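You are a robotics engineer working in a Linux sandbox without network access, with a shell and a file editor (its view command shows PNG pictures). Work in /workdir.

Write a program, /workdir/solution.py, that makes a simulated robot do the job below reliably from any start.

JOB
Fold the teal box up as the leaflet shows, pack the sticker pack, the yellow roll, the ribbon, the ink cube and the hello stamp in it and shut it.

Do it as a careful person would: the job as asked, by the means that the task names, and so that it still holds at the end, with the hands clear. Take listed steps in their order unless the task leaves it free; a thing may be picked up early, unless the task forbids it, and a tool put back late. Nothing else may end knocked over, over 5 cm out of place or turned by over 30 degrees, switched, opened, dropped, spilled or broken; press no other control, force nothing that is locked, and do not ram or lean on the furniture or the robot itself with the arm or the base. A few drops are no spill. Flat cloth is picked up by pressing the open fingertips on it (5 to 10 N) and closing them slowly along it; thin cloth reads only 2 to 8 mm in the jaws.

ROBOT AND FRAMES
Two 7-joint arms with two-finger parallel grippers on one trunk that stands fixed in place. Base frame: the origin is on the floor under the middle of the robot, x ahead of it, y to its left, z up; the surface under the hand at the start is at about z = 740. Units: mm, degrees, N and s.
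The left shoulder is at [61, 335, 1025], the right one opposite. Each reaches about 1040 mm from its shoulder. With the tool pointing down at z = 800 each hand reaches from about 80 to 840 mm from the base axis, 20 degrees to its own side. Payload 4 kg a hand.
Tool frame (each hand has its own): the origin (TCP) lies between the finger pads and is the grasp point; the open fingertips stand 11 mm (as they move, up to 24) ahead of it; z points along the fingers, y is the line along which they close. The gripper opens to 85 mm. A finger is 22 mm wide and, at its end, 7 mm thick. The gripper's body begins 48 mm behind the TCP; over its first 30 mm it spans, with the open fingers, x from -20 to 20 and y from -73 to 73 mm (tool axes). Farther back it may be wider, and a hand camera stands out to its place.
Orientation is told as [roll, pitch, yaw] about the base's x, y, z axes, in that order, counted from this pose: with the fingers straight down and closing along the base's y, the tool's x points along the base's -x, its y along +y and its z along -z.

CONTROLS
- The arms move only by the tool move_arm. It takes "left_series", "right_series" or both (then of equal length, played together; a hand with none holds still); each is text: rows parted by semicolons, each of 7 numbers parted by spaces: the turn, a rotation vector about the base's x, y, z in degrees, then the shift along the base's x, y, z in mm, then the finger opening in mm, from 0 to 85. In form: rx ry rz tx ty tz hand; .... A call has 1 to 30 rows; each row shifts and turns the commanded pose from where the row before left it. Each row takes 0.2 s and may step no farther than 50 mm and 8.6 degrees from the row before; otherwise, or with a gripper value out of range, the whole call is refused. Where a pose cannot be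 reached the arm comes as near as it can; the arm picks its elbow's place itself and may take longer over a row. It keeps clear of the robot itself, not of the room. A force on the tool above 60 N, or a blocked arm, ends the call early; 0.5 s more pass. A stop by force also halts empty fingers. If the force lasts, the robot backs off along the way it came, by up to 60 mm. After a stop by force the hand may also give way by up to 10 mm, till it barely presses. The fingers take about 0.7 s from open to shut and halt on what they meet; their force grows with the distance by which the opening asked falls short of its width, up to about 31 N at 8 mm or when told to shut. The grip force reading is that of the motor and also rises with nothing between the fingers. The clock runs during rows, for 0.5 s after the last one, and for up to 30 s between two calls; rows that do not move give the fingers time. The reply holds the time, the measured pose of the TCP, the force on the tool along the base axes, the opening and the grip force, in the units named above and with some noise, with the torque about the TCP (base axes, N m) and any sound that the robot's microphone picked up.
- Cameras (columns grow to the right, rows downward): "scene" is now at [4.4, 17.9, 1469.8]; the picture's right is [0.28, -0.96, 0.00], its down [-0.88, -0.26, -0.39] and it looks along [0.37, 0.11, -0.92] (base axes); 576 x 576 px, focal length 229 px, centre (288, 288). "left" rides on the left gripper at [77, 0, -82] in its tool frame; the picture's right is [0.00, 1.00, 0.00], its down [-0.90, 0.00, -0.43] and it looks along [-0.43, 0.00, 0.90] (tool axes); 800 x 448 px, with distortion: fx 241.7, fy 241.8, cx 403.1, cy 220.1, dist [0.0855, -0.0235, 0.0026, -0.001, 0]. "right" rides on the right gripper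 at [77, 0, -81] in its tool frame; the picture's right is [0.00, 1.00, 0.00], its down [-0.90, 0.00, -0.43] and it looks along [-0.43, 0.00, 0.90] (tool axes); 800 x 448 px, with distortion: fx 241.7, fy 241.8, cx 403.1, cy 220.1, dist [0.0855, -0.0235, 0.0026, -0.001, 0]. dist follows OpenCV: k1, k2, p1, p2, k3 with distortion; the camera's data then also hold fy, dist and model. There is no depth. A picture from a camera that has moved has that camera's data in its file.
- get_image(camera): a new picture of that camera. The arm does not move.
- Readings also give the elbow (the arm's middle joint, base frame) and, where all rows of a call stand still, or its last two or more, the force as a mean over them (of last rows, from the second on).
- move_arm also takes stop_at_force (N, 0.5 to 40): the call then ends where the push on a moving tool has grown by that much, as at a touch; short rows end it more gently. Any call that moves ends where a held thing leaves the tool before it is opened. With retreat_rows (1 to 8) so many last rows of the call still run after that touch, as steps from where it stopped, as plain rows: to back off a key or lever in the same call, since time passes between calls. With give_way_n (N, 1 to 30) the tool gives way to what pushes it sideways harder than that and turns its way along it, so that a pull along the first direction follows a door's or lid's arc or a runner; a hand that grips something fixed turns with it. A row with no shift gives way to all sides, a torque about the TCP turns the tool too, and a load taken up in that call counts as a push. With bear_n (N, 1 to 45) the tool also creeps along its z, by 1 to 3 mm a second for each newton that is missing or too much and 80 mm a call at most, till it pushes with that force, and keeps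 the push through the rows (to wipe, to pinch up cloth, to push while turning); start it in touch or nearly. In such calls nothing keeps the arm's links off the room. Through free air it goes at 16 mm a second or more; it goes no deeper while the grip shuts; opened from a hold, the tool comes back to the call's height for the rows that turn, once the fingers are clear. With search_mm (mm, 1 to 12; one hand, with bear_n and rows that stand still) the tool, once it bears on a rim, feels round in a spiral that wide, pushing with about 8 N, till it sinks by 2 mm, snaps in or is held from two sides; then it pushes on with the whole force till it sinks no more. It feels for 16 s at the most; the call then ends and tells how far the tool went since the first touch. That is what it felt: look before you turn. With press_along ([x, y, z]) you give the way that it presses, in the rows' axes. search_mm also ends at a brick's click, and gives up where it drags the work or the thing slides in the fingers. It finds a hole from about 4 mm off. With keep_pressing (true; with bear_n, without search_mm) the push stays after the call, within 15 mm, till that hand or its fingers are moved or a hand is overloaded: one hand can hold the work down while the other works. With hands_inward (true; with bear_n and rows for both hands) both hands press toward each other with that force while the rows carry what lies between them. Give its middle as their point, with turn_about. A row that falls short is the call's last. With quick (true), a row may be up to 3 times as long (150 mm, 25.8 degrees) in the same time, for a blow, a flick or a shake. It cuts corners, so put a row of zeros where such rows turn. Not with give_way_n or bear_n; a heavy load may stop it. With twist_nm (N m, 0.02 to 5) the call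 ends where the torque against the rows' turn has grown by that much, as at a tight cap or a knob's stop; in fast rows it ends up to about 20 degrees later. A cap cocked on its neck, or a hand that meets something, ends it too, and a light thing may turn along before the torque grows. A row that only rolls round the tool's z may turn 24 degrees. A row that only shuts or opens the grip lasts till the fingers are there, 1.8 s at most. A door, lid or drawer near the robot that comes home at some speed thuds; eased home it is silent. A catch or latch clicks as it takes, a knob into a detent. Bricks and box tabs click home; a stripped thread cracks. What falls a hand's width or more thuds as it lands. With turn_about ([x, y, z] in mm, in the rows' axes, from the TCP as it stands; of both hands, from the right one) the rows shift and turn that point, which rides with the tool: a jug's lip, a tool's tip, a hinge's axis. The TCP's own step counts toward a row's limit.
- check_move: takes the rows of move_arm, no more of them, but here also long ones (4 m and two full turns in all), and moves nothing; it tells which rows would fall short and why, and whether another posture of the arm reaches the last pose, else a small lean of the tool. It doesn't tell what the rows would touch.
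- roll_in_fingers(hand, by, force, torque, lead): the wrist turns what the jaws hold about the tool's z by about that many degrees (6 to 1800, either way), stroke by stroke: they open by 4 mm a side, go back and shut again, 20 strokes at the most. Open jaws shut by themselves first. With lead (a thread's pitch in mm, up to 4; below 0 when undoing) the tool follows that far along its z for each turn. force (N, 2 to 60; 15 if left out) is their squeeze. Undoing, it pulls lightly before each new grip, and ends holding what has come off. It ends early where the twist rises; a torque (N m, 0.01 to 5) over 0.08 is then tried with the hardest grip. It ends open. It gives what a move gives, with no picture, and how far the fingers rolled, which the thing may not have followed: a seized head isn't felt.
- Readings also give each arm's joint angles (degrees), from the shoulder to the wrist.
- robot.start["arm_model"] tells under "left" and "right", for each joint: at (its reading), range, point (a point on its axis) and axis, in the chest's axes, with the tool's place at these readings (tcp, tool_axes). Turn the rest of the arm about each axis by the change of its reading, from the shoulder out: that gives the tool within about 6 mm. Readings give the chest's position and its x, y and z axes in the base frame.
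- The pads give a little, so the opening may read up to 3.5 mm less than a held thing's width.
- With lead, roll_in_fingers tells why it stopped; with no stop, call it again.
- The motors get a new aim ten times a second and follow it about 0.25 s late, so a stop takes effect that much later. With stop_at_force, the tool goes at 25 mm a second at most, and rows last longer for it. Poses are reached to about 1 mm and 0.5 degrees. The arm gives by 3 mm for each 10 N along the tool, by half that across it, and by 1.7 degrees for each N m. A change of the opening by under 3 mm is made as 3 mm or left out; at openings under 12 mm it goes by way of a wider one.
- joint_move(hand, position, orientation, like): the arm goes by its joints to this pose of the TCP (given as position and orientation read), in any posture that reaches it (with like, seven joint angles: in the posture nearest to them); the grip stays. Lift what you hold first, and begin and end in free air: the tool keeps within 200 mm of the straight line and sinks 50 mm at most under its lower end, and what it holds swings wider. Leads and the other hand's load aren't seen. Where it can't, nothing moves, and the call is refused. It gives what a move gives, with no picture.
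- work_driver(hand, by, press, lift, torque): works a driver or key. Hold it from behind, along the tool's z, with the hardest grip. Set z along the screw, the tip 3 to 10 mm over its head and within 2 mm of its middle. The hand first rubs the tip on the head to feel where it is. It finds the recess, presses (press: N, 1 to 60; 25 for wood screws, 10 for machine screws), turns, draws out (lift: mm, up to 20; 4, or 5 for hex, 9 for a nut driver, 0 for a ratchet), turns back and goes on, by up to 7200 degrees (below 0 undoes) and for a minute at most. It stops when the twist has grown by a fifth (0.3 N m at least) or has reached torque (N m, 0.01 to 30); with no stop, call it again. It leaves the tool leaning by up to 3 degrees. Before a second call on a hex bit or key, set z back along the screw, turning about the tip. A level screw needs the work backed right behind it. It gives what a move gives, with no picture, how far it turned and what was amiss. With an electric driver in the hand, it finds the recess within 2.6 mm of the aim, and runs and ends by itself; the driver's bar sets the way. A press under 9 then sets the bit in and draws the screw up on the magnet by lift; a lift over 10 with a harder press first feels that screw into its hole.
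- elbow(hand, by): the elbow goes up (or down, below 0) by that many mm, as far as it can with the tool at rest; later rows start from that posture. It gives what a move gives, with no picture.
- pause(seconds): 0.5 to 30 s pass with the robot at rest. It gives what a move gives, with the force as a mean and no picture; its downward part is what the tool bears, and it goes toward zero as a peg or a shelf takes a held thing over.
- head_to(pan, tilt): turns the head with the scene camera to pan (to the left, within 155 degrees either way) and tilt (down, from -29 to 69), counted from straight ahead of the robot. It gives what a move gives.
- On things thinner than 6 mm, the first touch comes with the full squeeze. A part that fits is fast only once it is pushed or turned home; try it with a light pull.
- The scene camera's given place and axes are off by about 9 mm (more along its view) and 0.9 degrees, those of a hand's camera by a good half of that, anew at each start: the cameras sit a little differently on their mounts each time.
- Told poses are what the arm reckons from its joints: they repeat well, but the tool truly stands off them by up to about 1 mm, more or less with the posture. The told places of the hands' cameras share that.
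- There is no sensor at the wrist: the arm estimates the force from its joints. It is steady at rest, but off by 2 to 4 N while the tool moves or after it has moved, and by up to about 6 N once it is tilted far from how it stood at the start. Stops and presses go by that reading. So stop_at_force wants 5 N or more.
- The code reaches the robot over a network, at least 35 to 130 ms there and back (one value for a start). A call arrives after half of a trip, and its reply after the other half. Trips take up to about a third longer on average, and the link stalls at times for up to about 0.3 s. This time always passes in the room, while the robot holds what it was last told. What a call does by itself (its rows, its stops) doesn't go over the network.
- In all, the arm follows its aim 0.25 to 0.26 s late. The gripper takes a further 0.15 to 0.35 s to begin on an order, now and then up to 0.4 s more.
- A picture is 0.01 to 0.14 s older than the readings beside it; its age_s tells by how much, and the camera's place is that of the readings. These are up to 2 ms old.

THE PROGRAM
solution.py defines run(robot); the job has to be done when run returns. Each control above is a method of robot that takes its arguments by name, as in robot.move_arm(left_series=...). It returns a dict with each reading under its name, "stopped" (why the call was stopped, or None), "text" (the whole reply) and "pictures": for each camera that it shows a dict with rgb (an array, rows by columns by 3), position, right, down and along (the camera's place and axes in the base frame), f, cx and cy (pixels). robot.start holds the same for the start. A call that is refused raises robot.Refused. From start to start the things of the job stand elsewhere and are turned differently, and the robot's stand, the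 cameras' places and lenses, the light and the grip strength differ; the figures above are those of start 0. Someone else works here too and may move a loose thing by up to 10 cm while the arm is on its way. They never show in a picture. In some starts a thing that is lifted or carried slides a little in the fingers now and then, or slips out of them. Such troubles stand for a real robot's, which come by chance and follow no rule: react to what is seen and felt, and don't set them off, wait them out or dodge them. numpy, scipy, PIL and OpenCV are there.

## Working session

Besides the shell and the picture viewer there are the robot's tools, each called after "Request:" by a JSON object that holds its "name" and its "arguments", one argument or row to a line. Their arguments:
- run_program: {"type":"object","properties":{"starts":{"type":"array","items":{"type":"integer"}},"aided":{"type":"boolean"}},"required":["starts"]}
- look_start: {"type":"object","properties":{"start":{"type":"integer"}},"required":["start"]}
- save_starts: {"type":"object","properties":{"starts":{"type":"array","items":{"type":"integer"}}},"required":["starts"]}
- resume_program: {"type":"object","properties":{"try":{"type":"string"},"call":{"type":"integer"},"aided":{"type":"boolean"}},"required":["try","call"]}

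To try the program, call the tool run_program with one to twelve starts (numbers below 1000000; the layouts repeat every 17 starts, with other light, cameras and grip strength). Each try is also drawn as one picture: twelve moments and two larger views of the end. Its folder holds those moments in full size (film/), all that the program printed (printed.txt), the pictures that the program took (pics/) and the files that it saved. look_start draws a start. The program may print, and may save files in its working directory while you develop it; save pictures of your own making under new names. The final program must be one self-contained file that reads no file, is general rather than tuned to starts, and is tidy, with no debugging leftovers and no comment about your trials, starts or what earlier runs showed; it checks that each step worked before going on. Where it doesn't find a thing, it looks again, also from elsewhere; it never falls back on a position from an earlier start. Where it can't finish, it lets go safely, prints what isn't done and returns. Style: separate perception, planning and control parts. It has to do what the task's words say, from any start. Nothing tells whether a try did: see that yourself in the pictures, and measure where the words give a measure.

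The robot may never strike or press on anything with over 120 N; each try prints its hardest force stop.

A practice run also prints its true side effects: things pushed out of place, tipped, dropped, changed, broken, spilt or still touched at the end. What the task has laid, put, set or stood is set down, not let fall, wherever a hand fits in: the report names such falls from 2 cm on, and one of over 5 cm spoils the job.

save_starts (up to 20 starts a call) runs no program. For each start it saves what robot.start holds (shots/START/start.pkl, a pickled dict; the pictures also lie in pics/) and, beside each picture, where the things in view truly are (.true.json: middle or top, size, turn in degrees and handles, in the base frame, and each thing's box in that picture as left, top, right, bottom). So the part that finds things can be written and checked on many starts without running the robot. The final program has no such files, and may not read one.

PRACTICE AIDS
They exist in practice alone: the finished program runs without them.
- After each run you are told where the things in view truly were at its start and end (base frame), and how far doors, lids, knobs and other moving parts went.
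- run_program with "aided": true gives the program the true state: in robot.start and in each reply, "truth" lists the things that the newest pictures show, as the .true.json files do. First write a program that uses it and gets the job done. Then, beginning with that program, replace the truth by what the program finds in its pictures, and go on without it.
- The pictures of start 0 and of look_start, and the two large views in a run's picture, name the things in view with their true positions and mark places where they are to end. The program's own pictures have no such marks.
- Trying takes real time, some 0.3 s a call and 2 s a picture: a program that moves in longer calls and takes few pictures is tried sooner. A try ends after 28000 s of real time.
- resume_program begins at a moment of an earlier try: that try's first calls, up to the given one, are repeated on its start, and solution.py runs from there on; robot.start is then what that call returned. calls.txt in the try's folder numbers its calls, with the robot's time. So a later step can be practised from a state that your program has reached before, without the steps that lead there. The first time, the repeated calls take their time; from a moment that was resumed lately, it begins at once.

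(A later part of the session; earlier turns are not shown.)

```bash
cd /workdir; wc -l src/*.py; cat mk.sh; cat src/p0_model.py
```

```text
  139 src/p0_model.py
  534 src/p1_perception.py
  495 src/p2_planning.py
  690 src/p3_control.py
 1858 total
#!/bin/bash
# mk.sh [run|-] [call | sN (start of step N)] [stop-after|-] [experiment file]
cd /workdir; cat src/p*.py dev/hook.py $4 > solution.py
if [ -n "$1" ] && [ "$1" != - ]; then
python3 - "$1" "$2" <<'PY'
import sys, glob, pickle, os
d = sorted(glob.glob('/workdir/runs/%s*/' % sys.argv[1]))[-1]; k = sys.argv[2]
if os.path.exists(d+'states.pkl'):
    S = pickle.load(open(d+'states.pkl', 'rb'))
    st = next(s for n, s in sorted(S.items()) if s[1] == int(k[1:])) if k[0] == 's' else S[int(k)]
else:
    i, n, state, box, aims = pickle.load(open(d+'state%s.pkl' % k[1:], 'rb')); st = (n, i, dict(state, box=box, aims=aims))
pickle.dump(st, open('/workdir/dev/resume.pkl', 'wb')); print(d, 'call', st[0], 'step', st[1])
PY
sed -i "s#^_RESUME = None#_RESUME = '/workdir/dev/resume.pkl'#" solution.py; fi
if [ -n "$3" ] && [ "$3" != - ]; then sed -i "s#^_STOP_AFTER = None#_STOP_AFTER = $3#" solution.py; fi
python3 -c "import solution"
"""Folds the teal mailer box, packs five things in it and shuts it.

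Lengths are in mm, angles in degrees, forces in N.  The box frame has its origin on the table
under the middle of the box's base; v points to the front wall, u to the far side and z up.
"""
import itertools
import math
import re
from collections import namedtuple

import cv2
import numpy as np
from scipy.spatial.transform import Rotation

LEFT, RIGHT = 'left', 'right'
HANDS = (LEFT, RIGHT)
TABLE_TOP = 740.0


class Setback(Exception):
    """A try at a step went wrong; the step may be tried again."""


class Failure(Exception):
    """A step cannot be done."""


def vec(*values):
    return np.array(values, float)


def sind(angle):
    return math.sin(math.radians(angle))


def cosd(angle):
    return math.cos(math.radians(angle))


def wrap(angle, period=360):
    return (angle + period / 2) % period - period / 2


def rotation(vector):
    """The matrix of a rotation vector in degrees."""
    return cv2.Rodrigues(np.radians(np.asarray(vector, float)))[0]


def about_z(angle):
    return rotation((0, 0, angle))


def other(hand):
    return LEFT if hand == RIGHT else RIGHT


# ======================================================================================
# The box
# ======================================================================================

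CARD = 3.0
Panel = namedtuple('Panel', 'parent point axis outline')


def _panels():
    """Each panel of the flat blank: its hinge on its parent and its convex outline."""
    def span(half, v0, v1):
        return [(-half, v0), (half, v0), (half, v1), (-half, v1)]

    panels = {
        'base': Panel(None, None, None, span(86, -81, 81)),
        'front': Panel('base', (0, 81), (1, 0, 0), span(87.2, 81, 126.5)),
        'rim': Panel('front', (0, 126.5), (1, 0, 0), span(83, 126.5, 133.5)),
        'inner': Panel('rim', (0, 133.5), (1, 0, 0), [(-82.8, 133.5), (82.8, 133.5), (80, 176), (-80, 176)]),
        'back': Panel('base', (0, -81), (-1, 0, 0), span(86, -126, -81)),
        'lid': Panel('back', (0, -126), (-1, 0, 0), span(81, -277, -126)),
        'flap': Panel('lid', (0, -277), (-1, 0, 0), [(-65.4, -315.4), (65.4, -315.4), (77.8, -277), (-77.8, -277)]),
    }
    for side, s in (('far', 1), ('near', -1)):
        def mirrored(*outline):
            return [(s * u, v) for u, v in outline][::s]

        panels[side + ' side'] = Panel('base', (86 * s, 0), (0, -s, 0), mirrored(
            (86, -79), (130.9, -79), (130.9, 77.5), (86, 77.5)))
        panels[side + ' front ear'] = Panel(side + ' side', (0, 77.5), (1, 0, 0), mirrored(
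            (89, 77.5), (128.5, 77.5), (128.5, 117.2), (118.6, 136.9), (89, 136.9)))
        panels[side + ' back ear'] = Panel(side + ' side', (0, -79), (-1, 0, 0), mirrored(
            (89.4, -130.3), (118.8, -130.3), (129.2, -110.3), (129.2, -79), (89.4, -79)))
        panels[side + ' wing'] = Panel('lid', (81 * s, 0), (0, -s, 0), mirrored(
            (81, -273), (118.6, -257.7), (118.6, -173.3), (107.5, -152), (93.8, -136.8), (81, -132)))
        panels[side + ' tab'] = Panel('inner', (0, 176), (1, 0, 0), mirrored(
            (30, 176), (63, 176), (63, 179), (30, 179)))
    return panels


PANELS = _panels()


class Box(namedtuple('Box', 'x y yaw angles on_lid', defaults=({}, False))):
    """Where the box is on the table and how far each crease is folded.

    With `on_lid`, the back wall and the lid lie on the table and the tray is tipped up instead.
    """

    @property
    def origin(self):
        return vec(self.x, self.y, TABLE_TOP)

    def moved(self, x, y, yaw):
        return self._replace(x=x, y=y, yaw=yaw)

    def folded(self, angles):
        return self._replace(angles={**self.angles, **angles})

    def angle(self, name):
        return self.angles.get(name, 0.0)

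    def to_base(self, points):
        return np.asarray(points, float) @ about_z(self.yaw).T + self.origin

    def from_base(self, points):
        return (np.asarray(points, float) - self.origin) @ about_z(self.yaw)

    def distance_to(self, box):
        """How far the box's front and back ends lie from those of another place, at most."""
        ends = [(0, 150, 0), (0, -200, 0)]
        return np.linalg.norm(self.to_base(ends) - box.to_base(ends), axis=1).max()

    def frames(self):
        """For each panel, the turn and the shift that take it from the flat blank to its place."""
        def hinged(frame, panel, angle):
            fold, point = rotation(vec(*panel.axis) * angle), vec(*panel.point, CARD / 2)
            return frame[0] @ fold, frame[0] @ (point - fold @ point) + frame[1]

        frames = {'base': hinged((about_z(self.yaw), self.origin), PANELS['back'], -self.angle('back') * self.on_lid)}
        for name, panel in PANELS.items():
            if panel.parent:
                frames[name] = hinged(frames[panel.parent], panel, self.angle(name))
        return np.array([f[0] for f in frames.values()]), np.array([f[1] for f in frames.values()])
```

```bash
cd /workdir; cat src/p1_perception.py
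```

```text
# ======================================================================================
# Perception
# ======================================================================================

class View:
    """A picture with its camera.  `mount` corrects the told camera: turn, shift, edge bleed."""

    def __init__(self, camera, picture, mount=None):
        self.camera = camera
        self.rgb = np.asarray(picture['rgb'], np.float32)
        self.told_position = vec(*picture['position'])
        axes = np.array([picture['right'], picture['down'], picture['along']], float).T
        self.told_axes = Rotation.from_matrix(axes).as_matrix()
        self.focal = vec(picture['f'], picture.get('fy') or picture['f'])
        self.centre = vec(picture['cx'], picture['cy'])
        dist = picture.get('dist')
        self.dist = np.zeros(5) if dist is None else vec(*dist)
        self.set_mount(np.zeros(7) if mount is None else mount)

    def set_mount(self, mount):
        self.axes = self.told_axes @ rotation(mount[:3])
        self.position = self.told_position + self.told_axes @ mount[3:6]
        self.bleed = mount[6]

    def project(self, points):
        """Pixels of points; those out of the lens's field land far outside the picture."""
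        local = (np.asarray(points, float) - self.position) @ self.axes
        depth = np.maximum(local[..., 2], 1e-3)
        x, y = local[..., 0] / depth, local[..., 1] / depth
        r2 = np.minimum(x * x + y * y, 3.6)
        k1, k2, p1, p2, k3 = self.dist
        radial = 1 + r2 * (k1 + r2 * (k2 + r2 * k3))
        bent = np.stack([x * radial + 2 * p1 * x * y + p2 * (r2 + 2 * x * x),
                         y * radial + 2 * p2 * x * y + p1 * (r2 + 2 * y * y)], -1)
        return np.where(r2[..., None] < 3.6, self.centre + self.focal * bent, -1e4)

    def rays(self, pixels):
        matrix = np.array([[self.focal[0], 0, self.centre[0]], [0, self.focal[1], self.centre[1]], [0, 0, 1]])
        flat = cv2.undistortPoints(np.asarray(pixels, float).reshape(-1, 1, 2), matrix, self.dist)[:, 0]
        return np.c_[flat, np.ones(len(flat))] @ self.axes.T

    def on_plane(self, pixels, z):
        rays = self.rays(pixels)
        return self.position + rays * ((z - self.position[2]) / np.minimum(rays[:, 2], -1e-3))[:, None]

    def shows(self, pixels, margin=2):
        size = vec(*self.rgb.shape[1::-1])
        return ((pixels >= margin) & (pixels <= size - 1 - margin)).all(-1)

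    def colours(self, pixels):
        pixels = np.asarray(pixels, np.float32)
        grid = pixels.reshape(-1, pixels.shape[-2], 2)
        found = cv2.remap(self.rgb, grid[..., 0], grid[..., 1], cv2.INTER_LINEAR)
        return found.reshape(*pixels.shape[:-1], 3)


class Plan:
    """A view redrawn on a level plane, its rows along the base's x and its columns along y."""

    def __init__(self, view, corner, size, z, step):
        self.view, self.corner, self.z, self.step = view, vec(*corner), z, step
        self.x, self.y = np.meshgrid(*(c + np.arange(0.0, s, step) for c, s in zip(corner, size)), indexing='ij')
        self.rgb = view.colours(view.project(np.stack([self.x, self.y, np.full_like(self.x, z)], -1)))

    def place(self, cells):
        """The x and y of OpenCV points (column, row)."""
        return self.corner + self.step * np.asarray(cells, float)[..., ::-1]

    def flatten(self, points):
        """The x and y at which the plan shows these points."""
        eye = self.view.position
        return (eye + (points - eye) * ((self.z - eye[2]) / np.minimum(points[:, 2] - eye[2], -20))[:, None])[:, :2]

    def shadow_of(self, points):
        """The cells that the convex body with these corners covers."""
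        cells = np.round(8 * (self.flatten(points) - self.corner)[:, ::-1] / self.step).astype(np.int32)
        return cv2.fillConvexPoly(np.zeros(self.x.shape, np.uint8), cv2.convexHull(cells), 1, shift=3) > 0

    def disc(self, diameter):
        cells = 2 * int(diameter / self.step / 2) + 1
        return cv2.getStructuringElement(cv2.MORPH_ELLIPSE, (cells, cells))

    def morph(self, mask, operation, diameter):
        return cv2.morphologyEx(mask.astype(np.uint8), operation, self.disc(diameter)) > 0

    def against_table(self, sample):
        """The colours divided by that of the bare table nearby, which fills most of `sample`."""
        table = np.median(self.rgb[sample], 0) + 1
        for blur in (90, 35):
            bare = is_table((self.rgb + 1) / table, 1.3).astype(np.float32)[..., None] * sample[..., None]
            size = (max(8, self.rgb.shape[1] // 4), max(8, self.rgb.shape[0] // 4))
            sums = cv2.resize(np.dstack([(self.rgb + 1) * bare + 1e-3 * table, bare + 1e-3]).astype(np.float32),
                              size, interpolation=cv2.INTER_AREA)
            sums = cv2.resize(cv2.GaussianBlur(sums, (0, 0), blur / self.step / 4), self.rgb.shape[1::-1])
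            table = sums[..., :3] / sums[..., 3:]
        return cv2.GaussianBlur(((self.rgb + 1) / table).astype(np.float32), (0, 0), 0.7)


def is_teal(rgb):
    r, g, b = np.moveaxis(rgb, -1, 0)
    return (g - r > 0.14 * (g + r) + 3) & (b > 0.62 * g) & (b < 1.3 * g)


def is_black(rgb):
    return (rgb.max(-1) < 48) & ~is_teal(rgb)


def is_table(ratio, brightest=1.2):
    """For colours relative to the table's: grey, from its own brightness down to a shadow's."""
    grey = ratio.max(-1) < 1.14 * ratio.min(-1)
    return grey & (ratio.mean(-1) > 0.6) & (ratio.mean(-1) < brightest)


def _outline_samples(step=4.0):
    """Points along each panel's outline: panel, place, outward direction, whether it is cut."""
    rows = []
    for index, (name, panel) in enumerate(PANELS.items()):
        corners = np.array(panel.outline, float)
        for a, b in zip(corners, np.roll(corners, -1, 0)):
            length = np.linalg.norm(b - a)
            along = (b - a) / length
            out = vec(along[1], -along[0])
            for s in np.arange(3, length - 2, step):
                beyond = a + s * along + 0.5 * out
                cut = not any(cv2.pointPolygonTest(np.float32(p.outline), tuple(beyond), False) >= 0
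                              for p in PANELS.values())
                rows.append((index, *(a + s * along), *out, cut))
    rows = np.array(rows)
    flat = np.zeros((len(rows), 1))
    return rows[:, 0].astype(int), np.c_[rows[:, 1:3], flat], np.c_[rows[:, 3:5], flat], rows[:, 5] > 0


EDGE_PANEL, EDGE_PLACE, EDGE_OUT, EDGE_CUT = _outline_samples()


def placed(frames, panels, points):
    """Points of the flat blank at their places on the folded box."""
    return np.einsum('nij,nj->ni', frames[0][panels], points) + frames[1][panels]


def first_hits(frames, eye, points):
    """For the rays from eye through points: the share of the way at which they first meet card."""
    nearest = np.full(len(points), np.inf)
    for panel, turn, shift in zip(PANELS.values(), *frames):
        start, rays = (eye - shift) @ turn, (points - eye) @ turn
        corners = np.array(panel.outline, float)
        sides = np.roll(corners, -1, 0) - corners
        for face in (0, CARD):
            share = (face - start[2]) / np.where(np.abs(rays[:, 2]) < 1e-9, 1e-9, rays[:, 2])
            offset = (start[:2] + rays[:, :2] * share[:, None])[:, None] - corners
            inside = (sides[:, 0] * offset[..., 1] - sides[:, 1] * offset[..., 0] >= 0).all(1)
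            nearest = np.where(inside & (share > 0), np.minimum(nearest, share), nearest)
    return nearest


class Edges(namedtuple('Edges', 'view panels places pixels normals')):
    """Points on the box's edges: their places on the blank and in a view, and their outward way."""

    def only(self, chosen):
        return Edges(self.view, *(part[chosen] for part in self[1:]))


def expected_edges(view, box):
    """The places where the view should show a teal face end at a cut or against the room."""
    frames = box.frames()
    turns = frames[0][EDGE_PANEL]
    sight = view.position - placed(frames, EDGE_PANEL, EDGE_PLACE + vec(0, 0, CARD / 2))
    distance = np.linalg.norm(sight, axis=1)
    sight = np.einsum('nij,ni->nj', turns, sight) / distance[:, None]
    places = EDGE_PLACE + np.outer(sight[:, 2] > 0, vec(0, 0, CARD))
    points = placed(frames, EDGE_PANEL, places)
    pixels = view.project(points)
    along = np.cross(vec(0, 0, 1), EDGE_OUT)
    tangents = view.project(placed(frames, EDGE_PANEL, places + along)) - pixels
    cut_width = CARD * (sight * EDGE_OUT).sum(1) * EDGE_CUT * view.focal[0] / distance
    across = np.outer(np.sign(sight[:, 2]) * (cut_width > 0), vec(0, 0, -1))
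    outward = view.project(placed(frames, EDGE_PANEL, places + EDGE_OUT + across)) - pixels
    normals = tangents[:, ::-1] * vec(1, -1) / np.maximum(np.linalg.norm(tangents, axis=1), 1e-9)[:, None]
    normals *= np.sign((normals * outward).sum(1))[:, None]
    keep = view.shows(pixels, 5) & ((np.abs(sight[:, 2]) > 0.12) | (cut_width > 1.5))
    keep &= (1 - first_hits(frames, view.position, points)) * distance < 2
    index = np.flatnonzero(keep)
    if len(index):
        beside = view.position + view.rays(pixels[index] + 3 * normals[index])
        open_air = np.isinf(first_hits(frames, view.position, beside))
        index = index[open_air | (cut_width[index] > 1.5)]
    return Edges(view, EDGE_PANEL[index], places[index], pixels[index], normals[index])


def seen_edges(edges, reach):
    """The edges moved, by up to `reach` pixels, to where teal does end in the picture."""
    if not len(edges.pixels):
        return edges
    offsets = np.arange(-reach - 7, reach + 7.1, 0.5)
    pixels = edges.pixels[:, None] + offsets[:, None] * edges.normals[:, None]
    rgb = edges.view.colours(pixels)
    level = cv2.GaussianBlur(rgb[..., 1] - rgb[..., 0], (5, 1), 1.0)

    def shifted(values, by):
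        return np.roll(values, -by, 1)

    drop = shifted(level, -2) - shifted(level, 2)
    teal, black = is_teal(rgb), is_black(rgb)
    good = (drop >= shifted(drop, -1)) & (drop > shifted(drop, 1)) & (np.abs(offsets) <= reach)
    good &= shifted(teal, -4) & shifted(teal, -7) & edges.view.shows(pixels, 4)
    good &= np.minimum(shifted(level, 3), shifted(level, 5)) < 0.35 * shifted(level, -5)
    good &= (drop > 0.35 * shifted(level, -5)) & ~(shifted(black, 8) & shifted(black, 13))
    best = np.where(good, np.abs(offsets), np.inf).argmin(1)
    rows = np.flatnonzero(good.any(1))
    before, peak, after = (drop[rows, best[rows] + k] for k in (-1, 0, 1))
    offset = offsets[best[rows]] + 0.25 * (after - before) / np.maximum(2 * peak - before - after, 1e-6)
    return Edges(edges.view, edges.panels[rows], edges.places[rows],
                 edges.pixels[rows] + offset[:, None] * edges.normals[rows], edges.normals[rows])


def edge_misses(found, box):
    frames = box.frames()
    return np.concatenate([((e.view.project(placed(frames, e.panels, e.places)) - e.pixels) * e.normals).sum(1)
                           + e.view.bleed for e in found])


def robust_step(misses, values, start, spreads, scale):
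    """One Gauss-Newton step on misses(values), held near `start` by the spreads."""
    now = misses(values)
    slopes = np.array([(misses(values + 0.02 * unit) - now) / 0.02 for unit in np.eye(len(values))]).T
    weights = 1 / (1 + (now / scale) ** 2) ** 2 / (2 * scale) ** 2
    normal = slopes.T @ (slopes * weights[:, None]) + np.diag(spreads ** -2.0)
    return values - np.linalg.solve(normal, slopes.T @ (weights * now) + (values - start) / spreads ** 2)


def fit_edges(views, build, spreads, reaches, unsure=()):
    """The values, about zero, for which the box build(values) best matches the views' edges.

    The edges of the panels named in `unsure` are left out.
    """
    values = start = np.zeros(len(spreads))
    sure = np.array([name not in unsure for name in PANELS])
    for reach in reaches:
        box, found = build(values), []
        for view in views:
            edges = expected_edges(view, box)
            found.append(seen_edges(edges.only(sure[edges.panels]), reach))
        for _ in range(2):
            values = robust_step(lambda v: edge_misses(found, build(v)), values, start,
                                 vec(*spreads), max(0.6, reach / 3))
    return values


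def calibrate(views, box):
    """The place of the flat blank and the mounts of the views' cameras, fitted together."""
    cameras = sorted({view.camera for view in views})

    def mounts(values):
        return {camera: values[3 + 7 * i:10 + 7 * i] for i, camera in enumerate(cameras)}

    def build(values):
        for view in views:
            view.set_mount(mounts(values)[view.camera])
        return box.moved(*(vec(*box[:3]) + values[:3]))

    spreads = [20, 20, 4]
    for camera in cameras:
        spreads += [0.8, 0.8, 0.8, 6, 6, 9, 0.2] if camera == 'scene' else [0.6, 0.6, 0.6, 4, 4, 6, 0.3]
    values = fit_edges(views, build, spreads, (36, 26, 18, 12, 8, 5, 3, 2, 2))
    return build(values), mounts(values)


def edge_counts(views, box, reach=2):
    """How many of the box's edge points the views show in place, and how many they should."""
    found = expected = 0
    for view in views:
        edges = expected_edges(view, box)
        if len(edges.pixels):
            edges = edges.only(~is_black(view.colours(edges.pixels - 2 * edges.normals)))
            found += len(seen_edges(edges, reach).pixels)
            expected += len(edges.pixels)
    return found, expected


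def agreement(views, box):
    found, expected = edge_counts(views, box)
    return found / (expected + 15)


def refine_box(views, box, reaches, unsure=()):
    names = [name for name, angle in box.angles.items() if abs(angle) > 2 and name not in unsure]

    def build(values):
        angles = {name: box.angle(name) + change for name, change in zip(names, values[3:])}
        return box.moved(*(vec(*box[:3]) + values[:3])).folded(angles)

    return build(fit_edges(views, build, [4, 4, 1.5] + [3] * len(names), reaches, unsure))


def measure_box(views, box, choices=()):
    """The box as the views show it; `choices` lists angles that the last step may have left."""
    unsure = set()
    for name, panel in PANELS.items():
        if panel.parent in unsure or any(name in angles for angles in choices):
            unsure.add(name)
    if box.on_lid and 'back' in unsure:
        unsure = set(PANELS) - {'lid', 'flap', 'far wing', 'near wing'}

    def support(candidate, reach=2):
        found, expected = edge_counts(views, candidate, reach)
        return found - 0.35 * expected

    box = refine_box(views, box, (12, 7, 4), unsure)
    candidates = sorted([box.folded(angles) for angles in choices] or [box], key=lambda b: -support(b, 3))
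    return max([refine_box(views, candidate, (5, 3, 2)) for candidate in candidates[:4]], key=support)


def panel_corners(box):
    """The corners of each panel, in the base frame."""
    return [np.c_[panel.outline, np.full(len(panel.outline), CARD)] @ turn.T + shift
            for panel, turn, shift in zip(PANELS.values(), *box.frames())]


def box_shadow(plan, box):
    return np.any([plan.shadow_of(corners) for corners in panel_corners(box)], 0)


def search_box(view, box, yaws):
    """The box, folded as it is, where its shape best covers the teal in the view, or None."""
    plan = Plan(view, (-200, -1200), (1400, 2100), TABLE_TOP + CARD, 5)
    teal = is_teal(plan.rgb).astype(np.float32)
    best, found = 0.5, None
    for yaw in yaws:
        stencil = Plan(view, (box.x - 380, box.y - 380), (760, 760), plan.z, plan.step)
        inside = box_shadow(stencil, box.moved(box.x, box.y, yaw))
        weights = (2.0 * inside - stencil.morph(inside, cv2.MORPH_DILATE, 50)) / inside.sum()
        _, score, _, cell = cv2.minMaxLoc(cv2.matchTemplate(teal, weights.astype(np.float32), cv2.TM_CCORR))
        if score > best:
            best, found = score, box.moved(*(plan.place(cell) + 380), yaw)
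    return found


def seek_box(view, box, choices):
    """The box after it has moved far, folded as before or as some of the choices say, or None."""
    shapes = [box] + [box.folded(angles) for angles in choices[::1 + len(choices) // 8]]
    found = [search_box(view, shape, box.yaw + np.arange(-40, 41, 4)) for shape in shapes]
    found = [refine_box([view], place, (6, 4, 2)) for place in found if place]
    return max(found, key=lambda place: agreement([view], place), default=None)


Table = namedtuple('Table', 'near right leaflets')
LEAFLET_WIDTH, LEAFLET_HEIGHT, LEAFLET_SLOPE = 420, 265, 0.36


def find_table(view, box):
    """The table's near edge (x), its right end (y) and the foot lines of the leaflets on it."""
    plan = Plan(view, (60, -1000), (900, 1700), TABLE_TOP, 2.5)
    card = plan.morph(box_shadow(plan, box), cv2.MORPH_DILATE, 10)
    ratio = plan.against_table((np.abs(plan.x - box.x - 30) < 120) & ~card)
    bare = plan.morph(is_table(ratio, 1.3) & (ratio.mean(-1) > 0.7), cv2.MORPH_OPEN, 10)

    def end_of(places, start, known, axis):
        share = (bare & known).sum(axis) / np.maximum(known.sum(axis), 1)
        gone = places[(places < start) & (share < 0.4)]
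        return gone.max() + plan.step / 2 if len(gone) else places[0]

    near = end_of(plan.x[:, 0], box.x, ~card & (np.abs(plan.y - box.y - 100) < 400), 1)
    right = end_of(plan.y[0], box.y - 290, ~card & (np.abs(plan.x - near - 180) < 160), 0)
    return Table(near, right, find_leaflets(plan, (plan.x > near + 150) & (plan.y > right + 20), ratio))


def find_leaflets(plan, region, ratio):
    """Long straight lines behind which the grey table turns to pale card."""
    def behind(values, by):
        return np.roll(values, -round(by / plan.step), 0)

    light = cv2.GaussianBlur(np.log(plan.rgb.mean(-1) + 1), (0, 0), 1.0)
    rise = behind(light, 2.5) - behind(light, -2.5)
    step = region & (rise >= behind(rise, 2.5)) & (rise > behind(rise, -2.5)) & (rise > 0.04)
    step &= np.maximum(behind(light, 5), behind(light, 15)) > np.maximum(behind(light, -12), behind(light, -22)) + 0.07
    step &= behind(ratio.max(-1) < 1.2 * ratio.min(-1), -15) & behind(ratio.max(-1) < 1.5 * ratio.min(-1), 5)
    points = np.c_[plan.x[step], plan.y[step]]
    feet = []
    while len(points):
        best = points[:0]
        for slant in np.arange(-25, 25.1, 0.5):
            depth = points @ vec(cosd(slant), sind(slant))
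            counts, bins = np.histogram(depth, np.arange(0, 1300, 2.0))
            counts = np.convolve(counts, np.ones(3), 'same')
            line = points[np.abs(depth - bins[counts.argmax()] - 1) < 4]
            line = line[line[:, 1].argsort()]
            ends = np.searchsorted(line[:, 1], line[:, 1] + LEAFLET_WIDTH + 10)
            first = (ends - np.arange(len(line))).argmax()
            best = max(best, line[first:ends[first]], key=len)
        if len(best) * plan.step < 110:
            break
        slope = np.polyfit(best[:, 1], best[:, 0], 1)
        feet.append([vec(np.polyval(slope, y), y) for y in best[[0, -1], 1]])
        hidden = (points[:, 0] > np.polyval(slope, points[:, 1]) - 10) \
            & (np.abs(points[:, 1] - best[[0, -1], 1].mean()) < np.ptp(best[:, 1]) / 2 + 30)
        points = points[~hidden]
    return feet


Kind = namedtuple('Kind', 'length width height round vivid')
KINDS = {
    'ribbon': Kind(42, 42, 18, True, True),
    'ink cube': Kind(33, 33, 19, False, True),
    'yellow roll': Kind(47, 47, 22, True, True),
    'sticker pack': Kind(70, 50, 16, False, False),
    'hello stamp': Kind(50, 30, 20, False, False),
}
TRAY_MOUTH = [(u, v, 46) for u in (-81, 81) for v in (-75, 72)]
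TRAY_SHADE = 1.5


class Thing(namedtuple('Thing', 'name x y z yaw')):
    """One of the things to pack; z is the height of its underside, yaw that of its length."""

    @property
    def kind(self):
        return KINDS[self.name]

    def outline(self):
        if self.kind.round:
            turns = np.linspace(0, 2 * np.pi, 32, endpoint=False)
            unit = np.c_[np.cos(turns), np.sin(turns)]
        else:
            unit = np.array([(1, 1), (-1, 1), (-1, -1), (1, -1)])
        return unit * vec(*self.kind[:2]) / 2 @ about_z(self.yaw)[:2, :2].T + vec(self.x, self.y)

    def corners(self):
        return np.array([(*p, self.z + h) for p in self.outline() for h in (0, self.kind.height)])


def colour_masks(ratio):
    """For each thing, the cells that have its colour."""
    r, g, b = np.moveaxis(ratio, -1, 0)
    lit = ratio.max(-1) > 0.3
    return {
        'ribbon': lit & (g > 1.3 * r) & (b < 0.72 * g),
        'ink cube': lit & (b > 1.2 * g) & (r > 0.98 * g) & (b > 1.08 * r),
        'yellow roll': lit & (b < 0.55 * g) & (g > 0.72 * r) & (g < 1.2 * r),
        'sticker pack': (r > 1.05) & (r > 0.96 * g) & (r < 1.5 * g) & (b > 0.92 * g),
        'hello stamp': lit & (b > 0.42 * g) & (b < 0.9 * g) & (r > 0.98 * g) & (r < 1.6 * g),
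    }


def leaflet_corners(foot):
    back = vec(LEAFLET_SLOPE * LEAFLET_HEIGHT, 0, LEAFLET_HEIGHT)
    return np.array([vec(*end, TABLE_TOP) + offset for end in foot for offset in (0, back, vec(200, 0, 0))])


def patches(plan, mask, least, most):
    """The connected parts of a mask, filled to their hulls, with an area in the range (mm2)."""
    for contour in cv2.findContours(mask.astype(np.uint8), cv2.RETR_EXTERNAL, cv2.CHAIN_APPROX_NONE)[0]:
        hull = cv2.convexHull(contour)
        if least < cv2.contourArea(hull) * plan.step ** 2 < most:
            yield cv2.fillConvexPoly(np.zeros(mask.shape, np.uint8), hull, 1) > 0


def find_things(view, table, box, around=None):
    """The things to pack that the view shows, on the whole table or in a square `around` a place."""
    if around is None:
        plan = Plan(view, (table.near, table.right), (650, 1400), TABLE_TOP + 18, 2.5)
    else:
        plan = Plan(view, vec(*around) - 190, (380, 380), TABLE_TOP + 18, 2.5 if view.camera == 'scene' else 1.25)
    top = (plan.x > table.near + 4) & (plan.y > table.right + 6) & (plan.rgb.max(-1) > 0)
    for foot in table.leaflets:
        top &= ~plan.morph(plan.shadow_of(leaflet_corners(foot)), cv2.MORPH_DILATE, 16)
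    card = is_teal(plan.rgb)
    sample = top & ~card & ~is_black(plan.rgb) & (plan.x < table.near + 420)
    if sample.mean() < 0.02:
        return {}
    ratio = plan.against_table(sample)
    if box.angle('front') > 80:
        ratio[plan.shadow_of(box.to_base(TRAY_MOUTH))] *= TRAY_SHADE
    colours = colour_masks(ratio)
    grey = (ratio.max(-1) < 1.14 * ratio.min(-1)) & (ratio.mean(-1) < 1.2) & (plan.rgb.min(-1) < 243)
    cool = (ratio[..., 0] < np.minimum(0.93 * ratio[..., 1], 1.3)) & (ratio[..., 2] > 0.8 * ratio[..., 1])
    dark = top & ~card & (ratio.max(-1) < 0.5) & (view.camera == 'scene')
    matter = top & (~grey & ~cool & ~is_black(plan.rgb) & (ratio.max(-1) > 0.3) | colours['ribbon'])
    things = {}
    for name, kind in KINDS.items():
        area, found = kind.length * kind.width, []
        seeds = plan.morph(matter & colours[name] if kind.vivid else matter, cv2.MORPH_CLOSE, 2 * plan.step)
        seeds = plan.morph(seeds, cv2.MORPH_OPEN, 2 * plan.step)
        for patch in patches(plan, seeds, 0.35 * area, 2.6 * area):
            if colours[name][patch].mean() < 0.1:
                continue
            body = patch | matter & plan.morph(patch, cv2.MORPH_DILATE, 4 * plan.step * kind.vivid)
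            middle = vec(plan.x[patch].mean(), plan.y[patch].mean(), TABLE_TOP)
            in_tray = np.abs(box.from_base(middle)).max() < 85
            cost, thing = fit_silhouette(plan, Thing(name, *middle + vec(0, 0, CARD * in_tray), 0), body)
            crowding = dark[plan.morph(patch, cv2.MORPH_DILATE, 40) & ~patch].mean()
            if cost < 1.2 + 0.6 * plan.step + 1.2 * in_tray:
                found.append((cost + 20 * crowding, thing))
        if found and min(found)[0] < 6:
            things[name] = min(found)[1]
            matter &= ~plan.morph(plan.shadow_of(things[name].corners()), cv2.MORPH_DILATE, 4 * plan.step)
    return things


def fit_silhouette(plan, guess, mask):
    """The misfit and the thing, placed so that its outline in the plan best matches the mask's.

    The mask may hold the thing's top alone, where its sides lie in deep shade.
    """
    ways = np.array([(cosd(a), sind(a)) for a in range(0, 360, 6)])
    seen = (np.c_[plan.x[mask], plan.y[mask]] @ ways.T).max(0) + plan.step / 2
    slopes = np.c_[ways, np.ones(len(ways))]
    fits = []
    for yaw, top_only in itertools.product([0] if guess.kind.round else np.arange(-90, 90, 1.5), (0, 1)):
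        misses = seen - (plan.flatten(guess._replace(yaw=yaw).corners()[top_only::1 + top_only]) @ ways.T).max(0)
        weights = np.ones(len(ways))
        for _ in range(4):
            shift = np.linalg.lstsq(slopes * weights[:, None], misses * weights, rcond=None)[0]
            left = np.abs(misses - slopes @ shift)
            weights = 1 / np.sqrt(1 + (left / plan.step) ** 2)
        cost = np.minimum(left, 4 * plan.step).mean() + 0.6 * max(0, abs(shift[2]) - plan.step) + 0.4 * top_only
        fits.append((cost, guess._replace(x=guess.x + shift[0], y=guess.y + shift[1], yaw=yaw)))
    return min(fits)


def find_clutter(view, box, table, things):
    """Whatever else is on the table, as points with a guess of its height."""
    plan = Plan(view, (table.near + 12, table.right + 12), (410, 1300), TABLE_TOP, 5)
    known = [leaflet_corners(foot) for foot in table.leaflets] + [thing.corners() for thing in things]
    card = is_teal(plan.rgb) & plan.morph(box_shadow(plan, box), cv2.MORPH_DILATE, 60)
    known = np.any([card, box_shadow(plan, box)] + [plan.shadow_of(corners) for corners in known], 0)
    free = ~plan.morph(known, cv2.MORPH_DILATE, 20)
    clutter = plan.morph(free & ~is_table(plan.against_table(free), 1.5), cv2.MORPH_OPEN, 10)
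    points = [np.zeros((0, 3))]
    for patch in patches(plan, clutter, 300, 25000):
        height = 32 if patch.sum() * plan.step ** 2 < 2500 else 130
        points.append(np.c_[plan.x[patch], plan.y[patch], np.full(patch.sum(), TABLE_TOP + height)][::3])
    return np.vstack(points)
```

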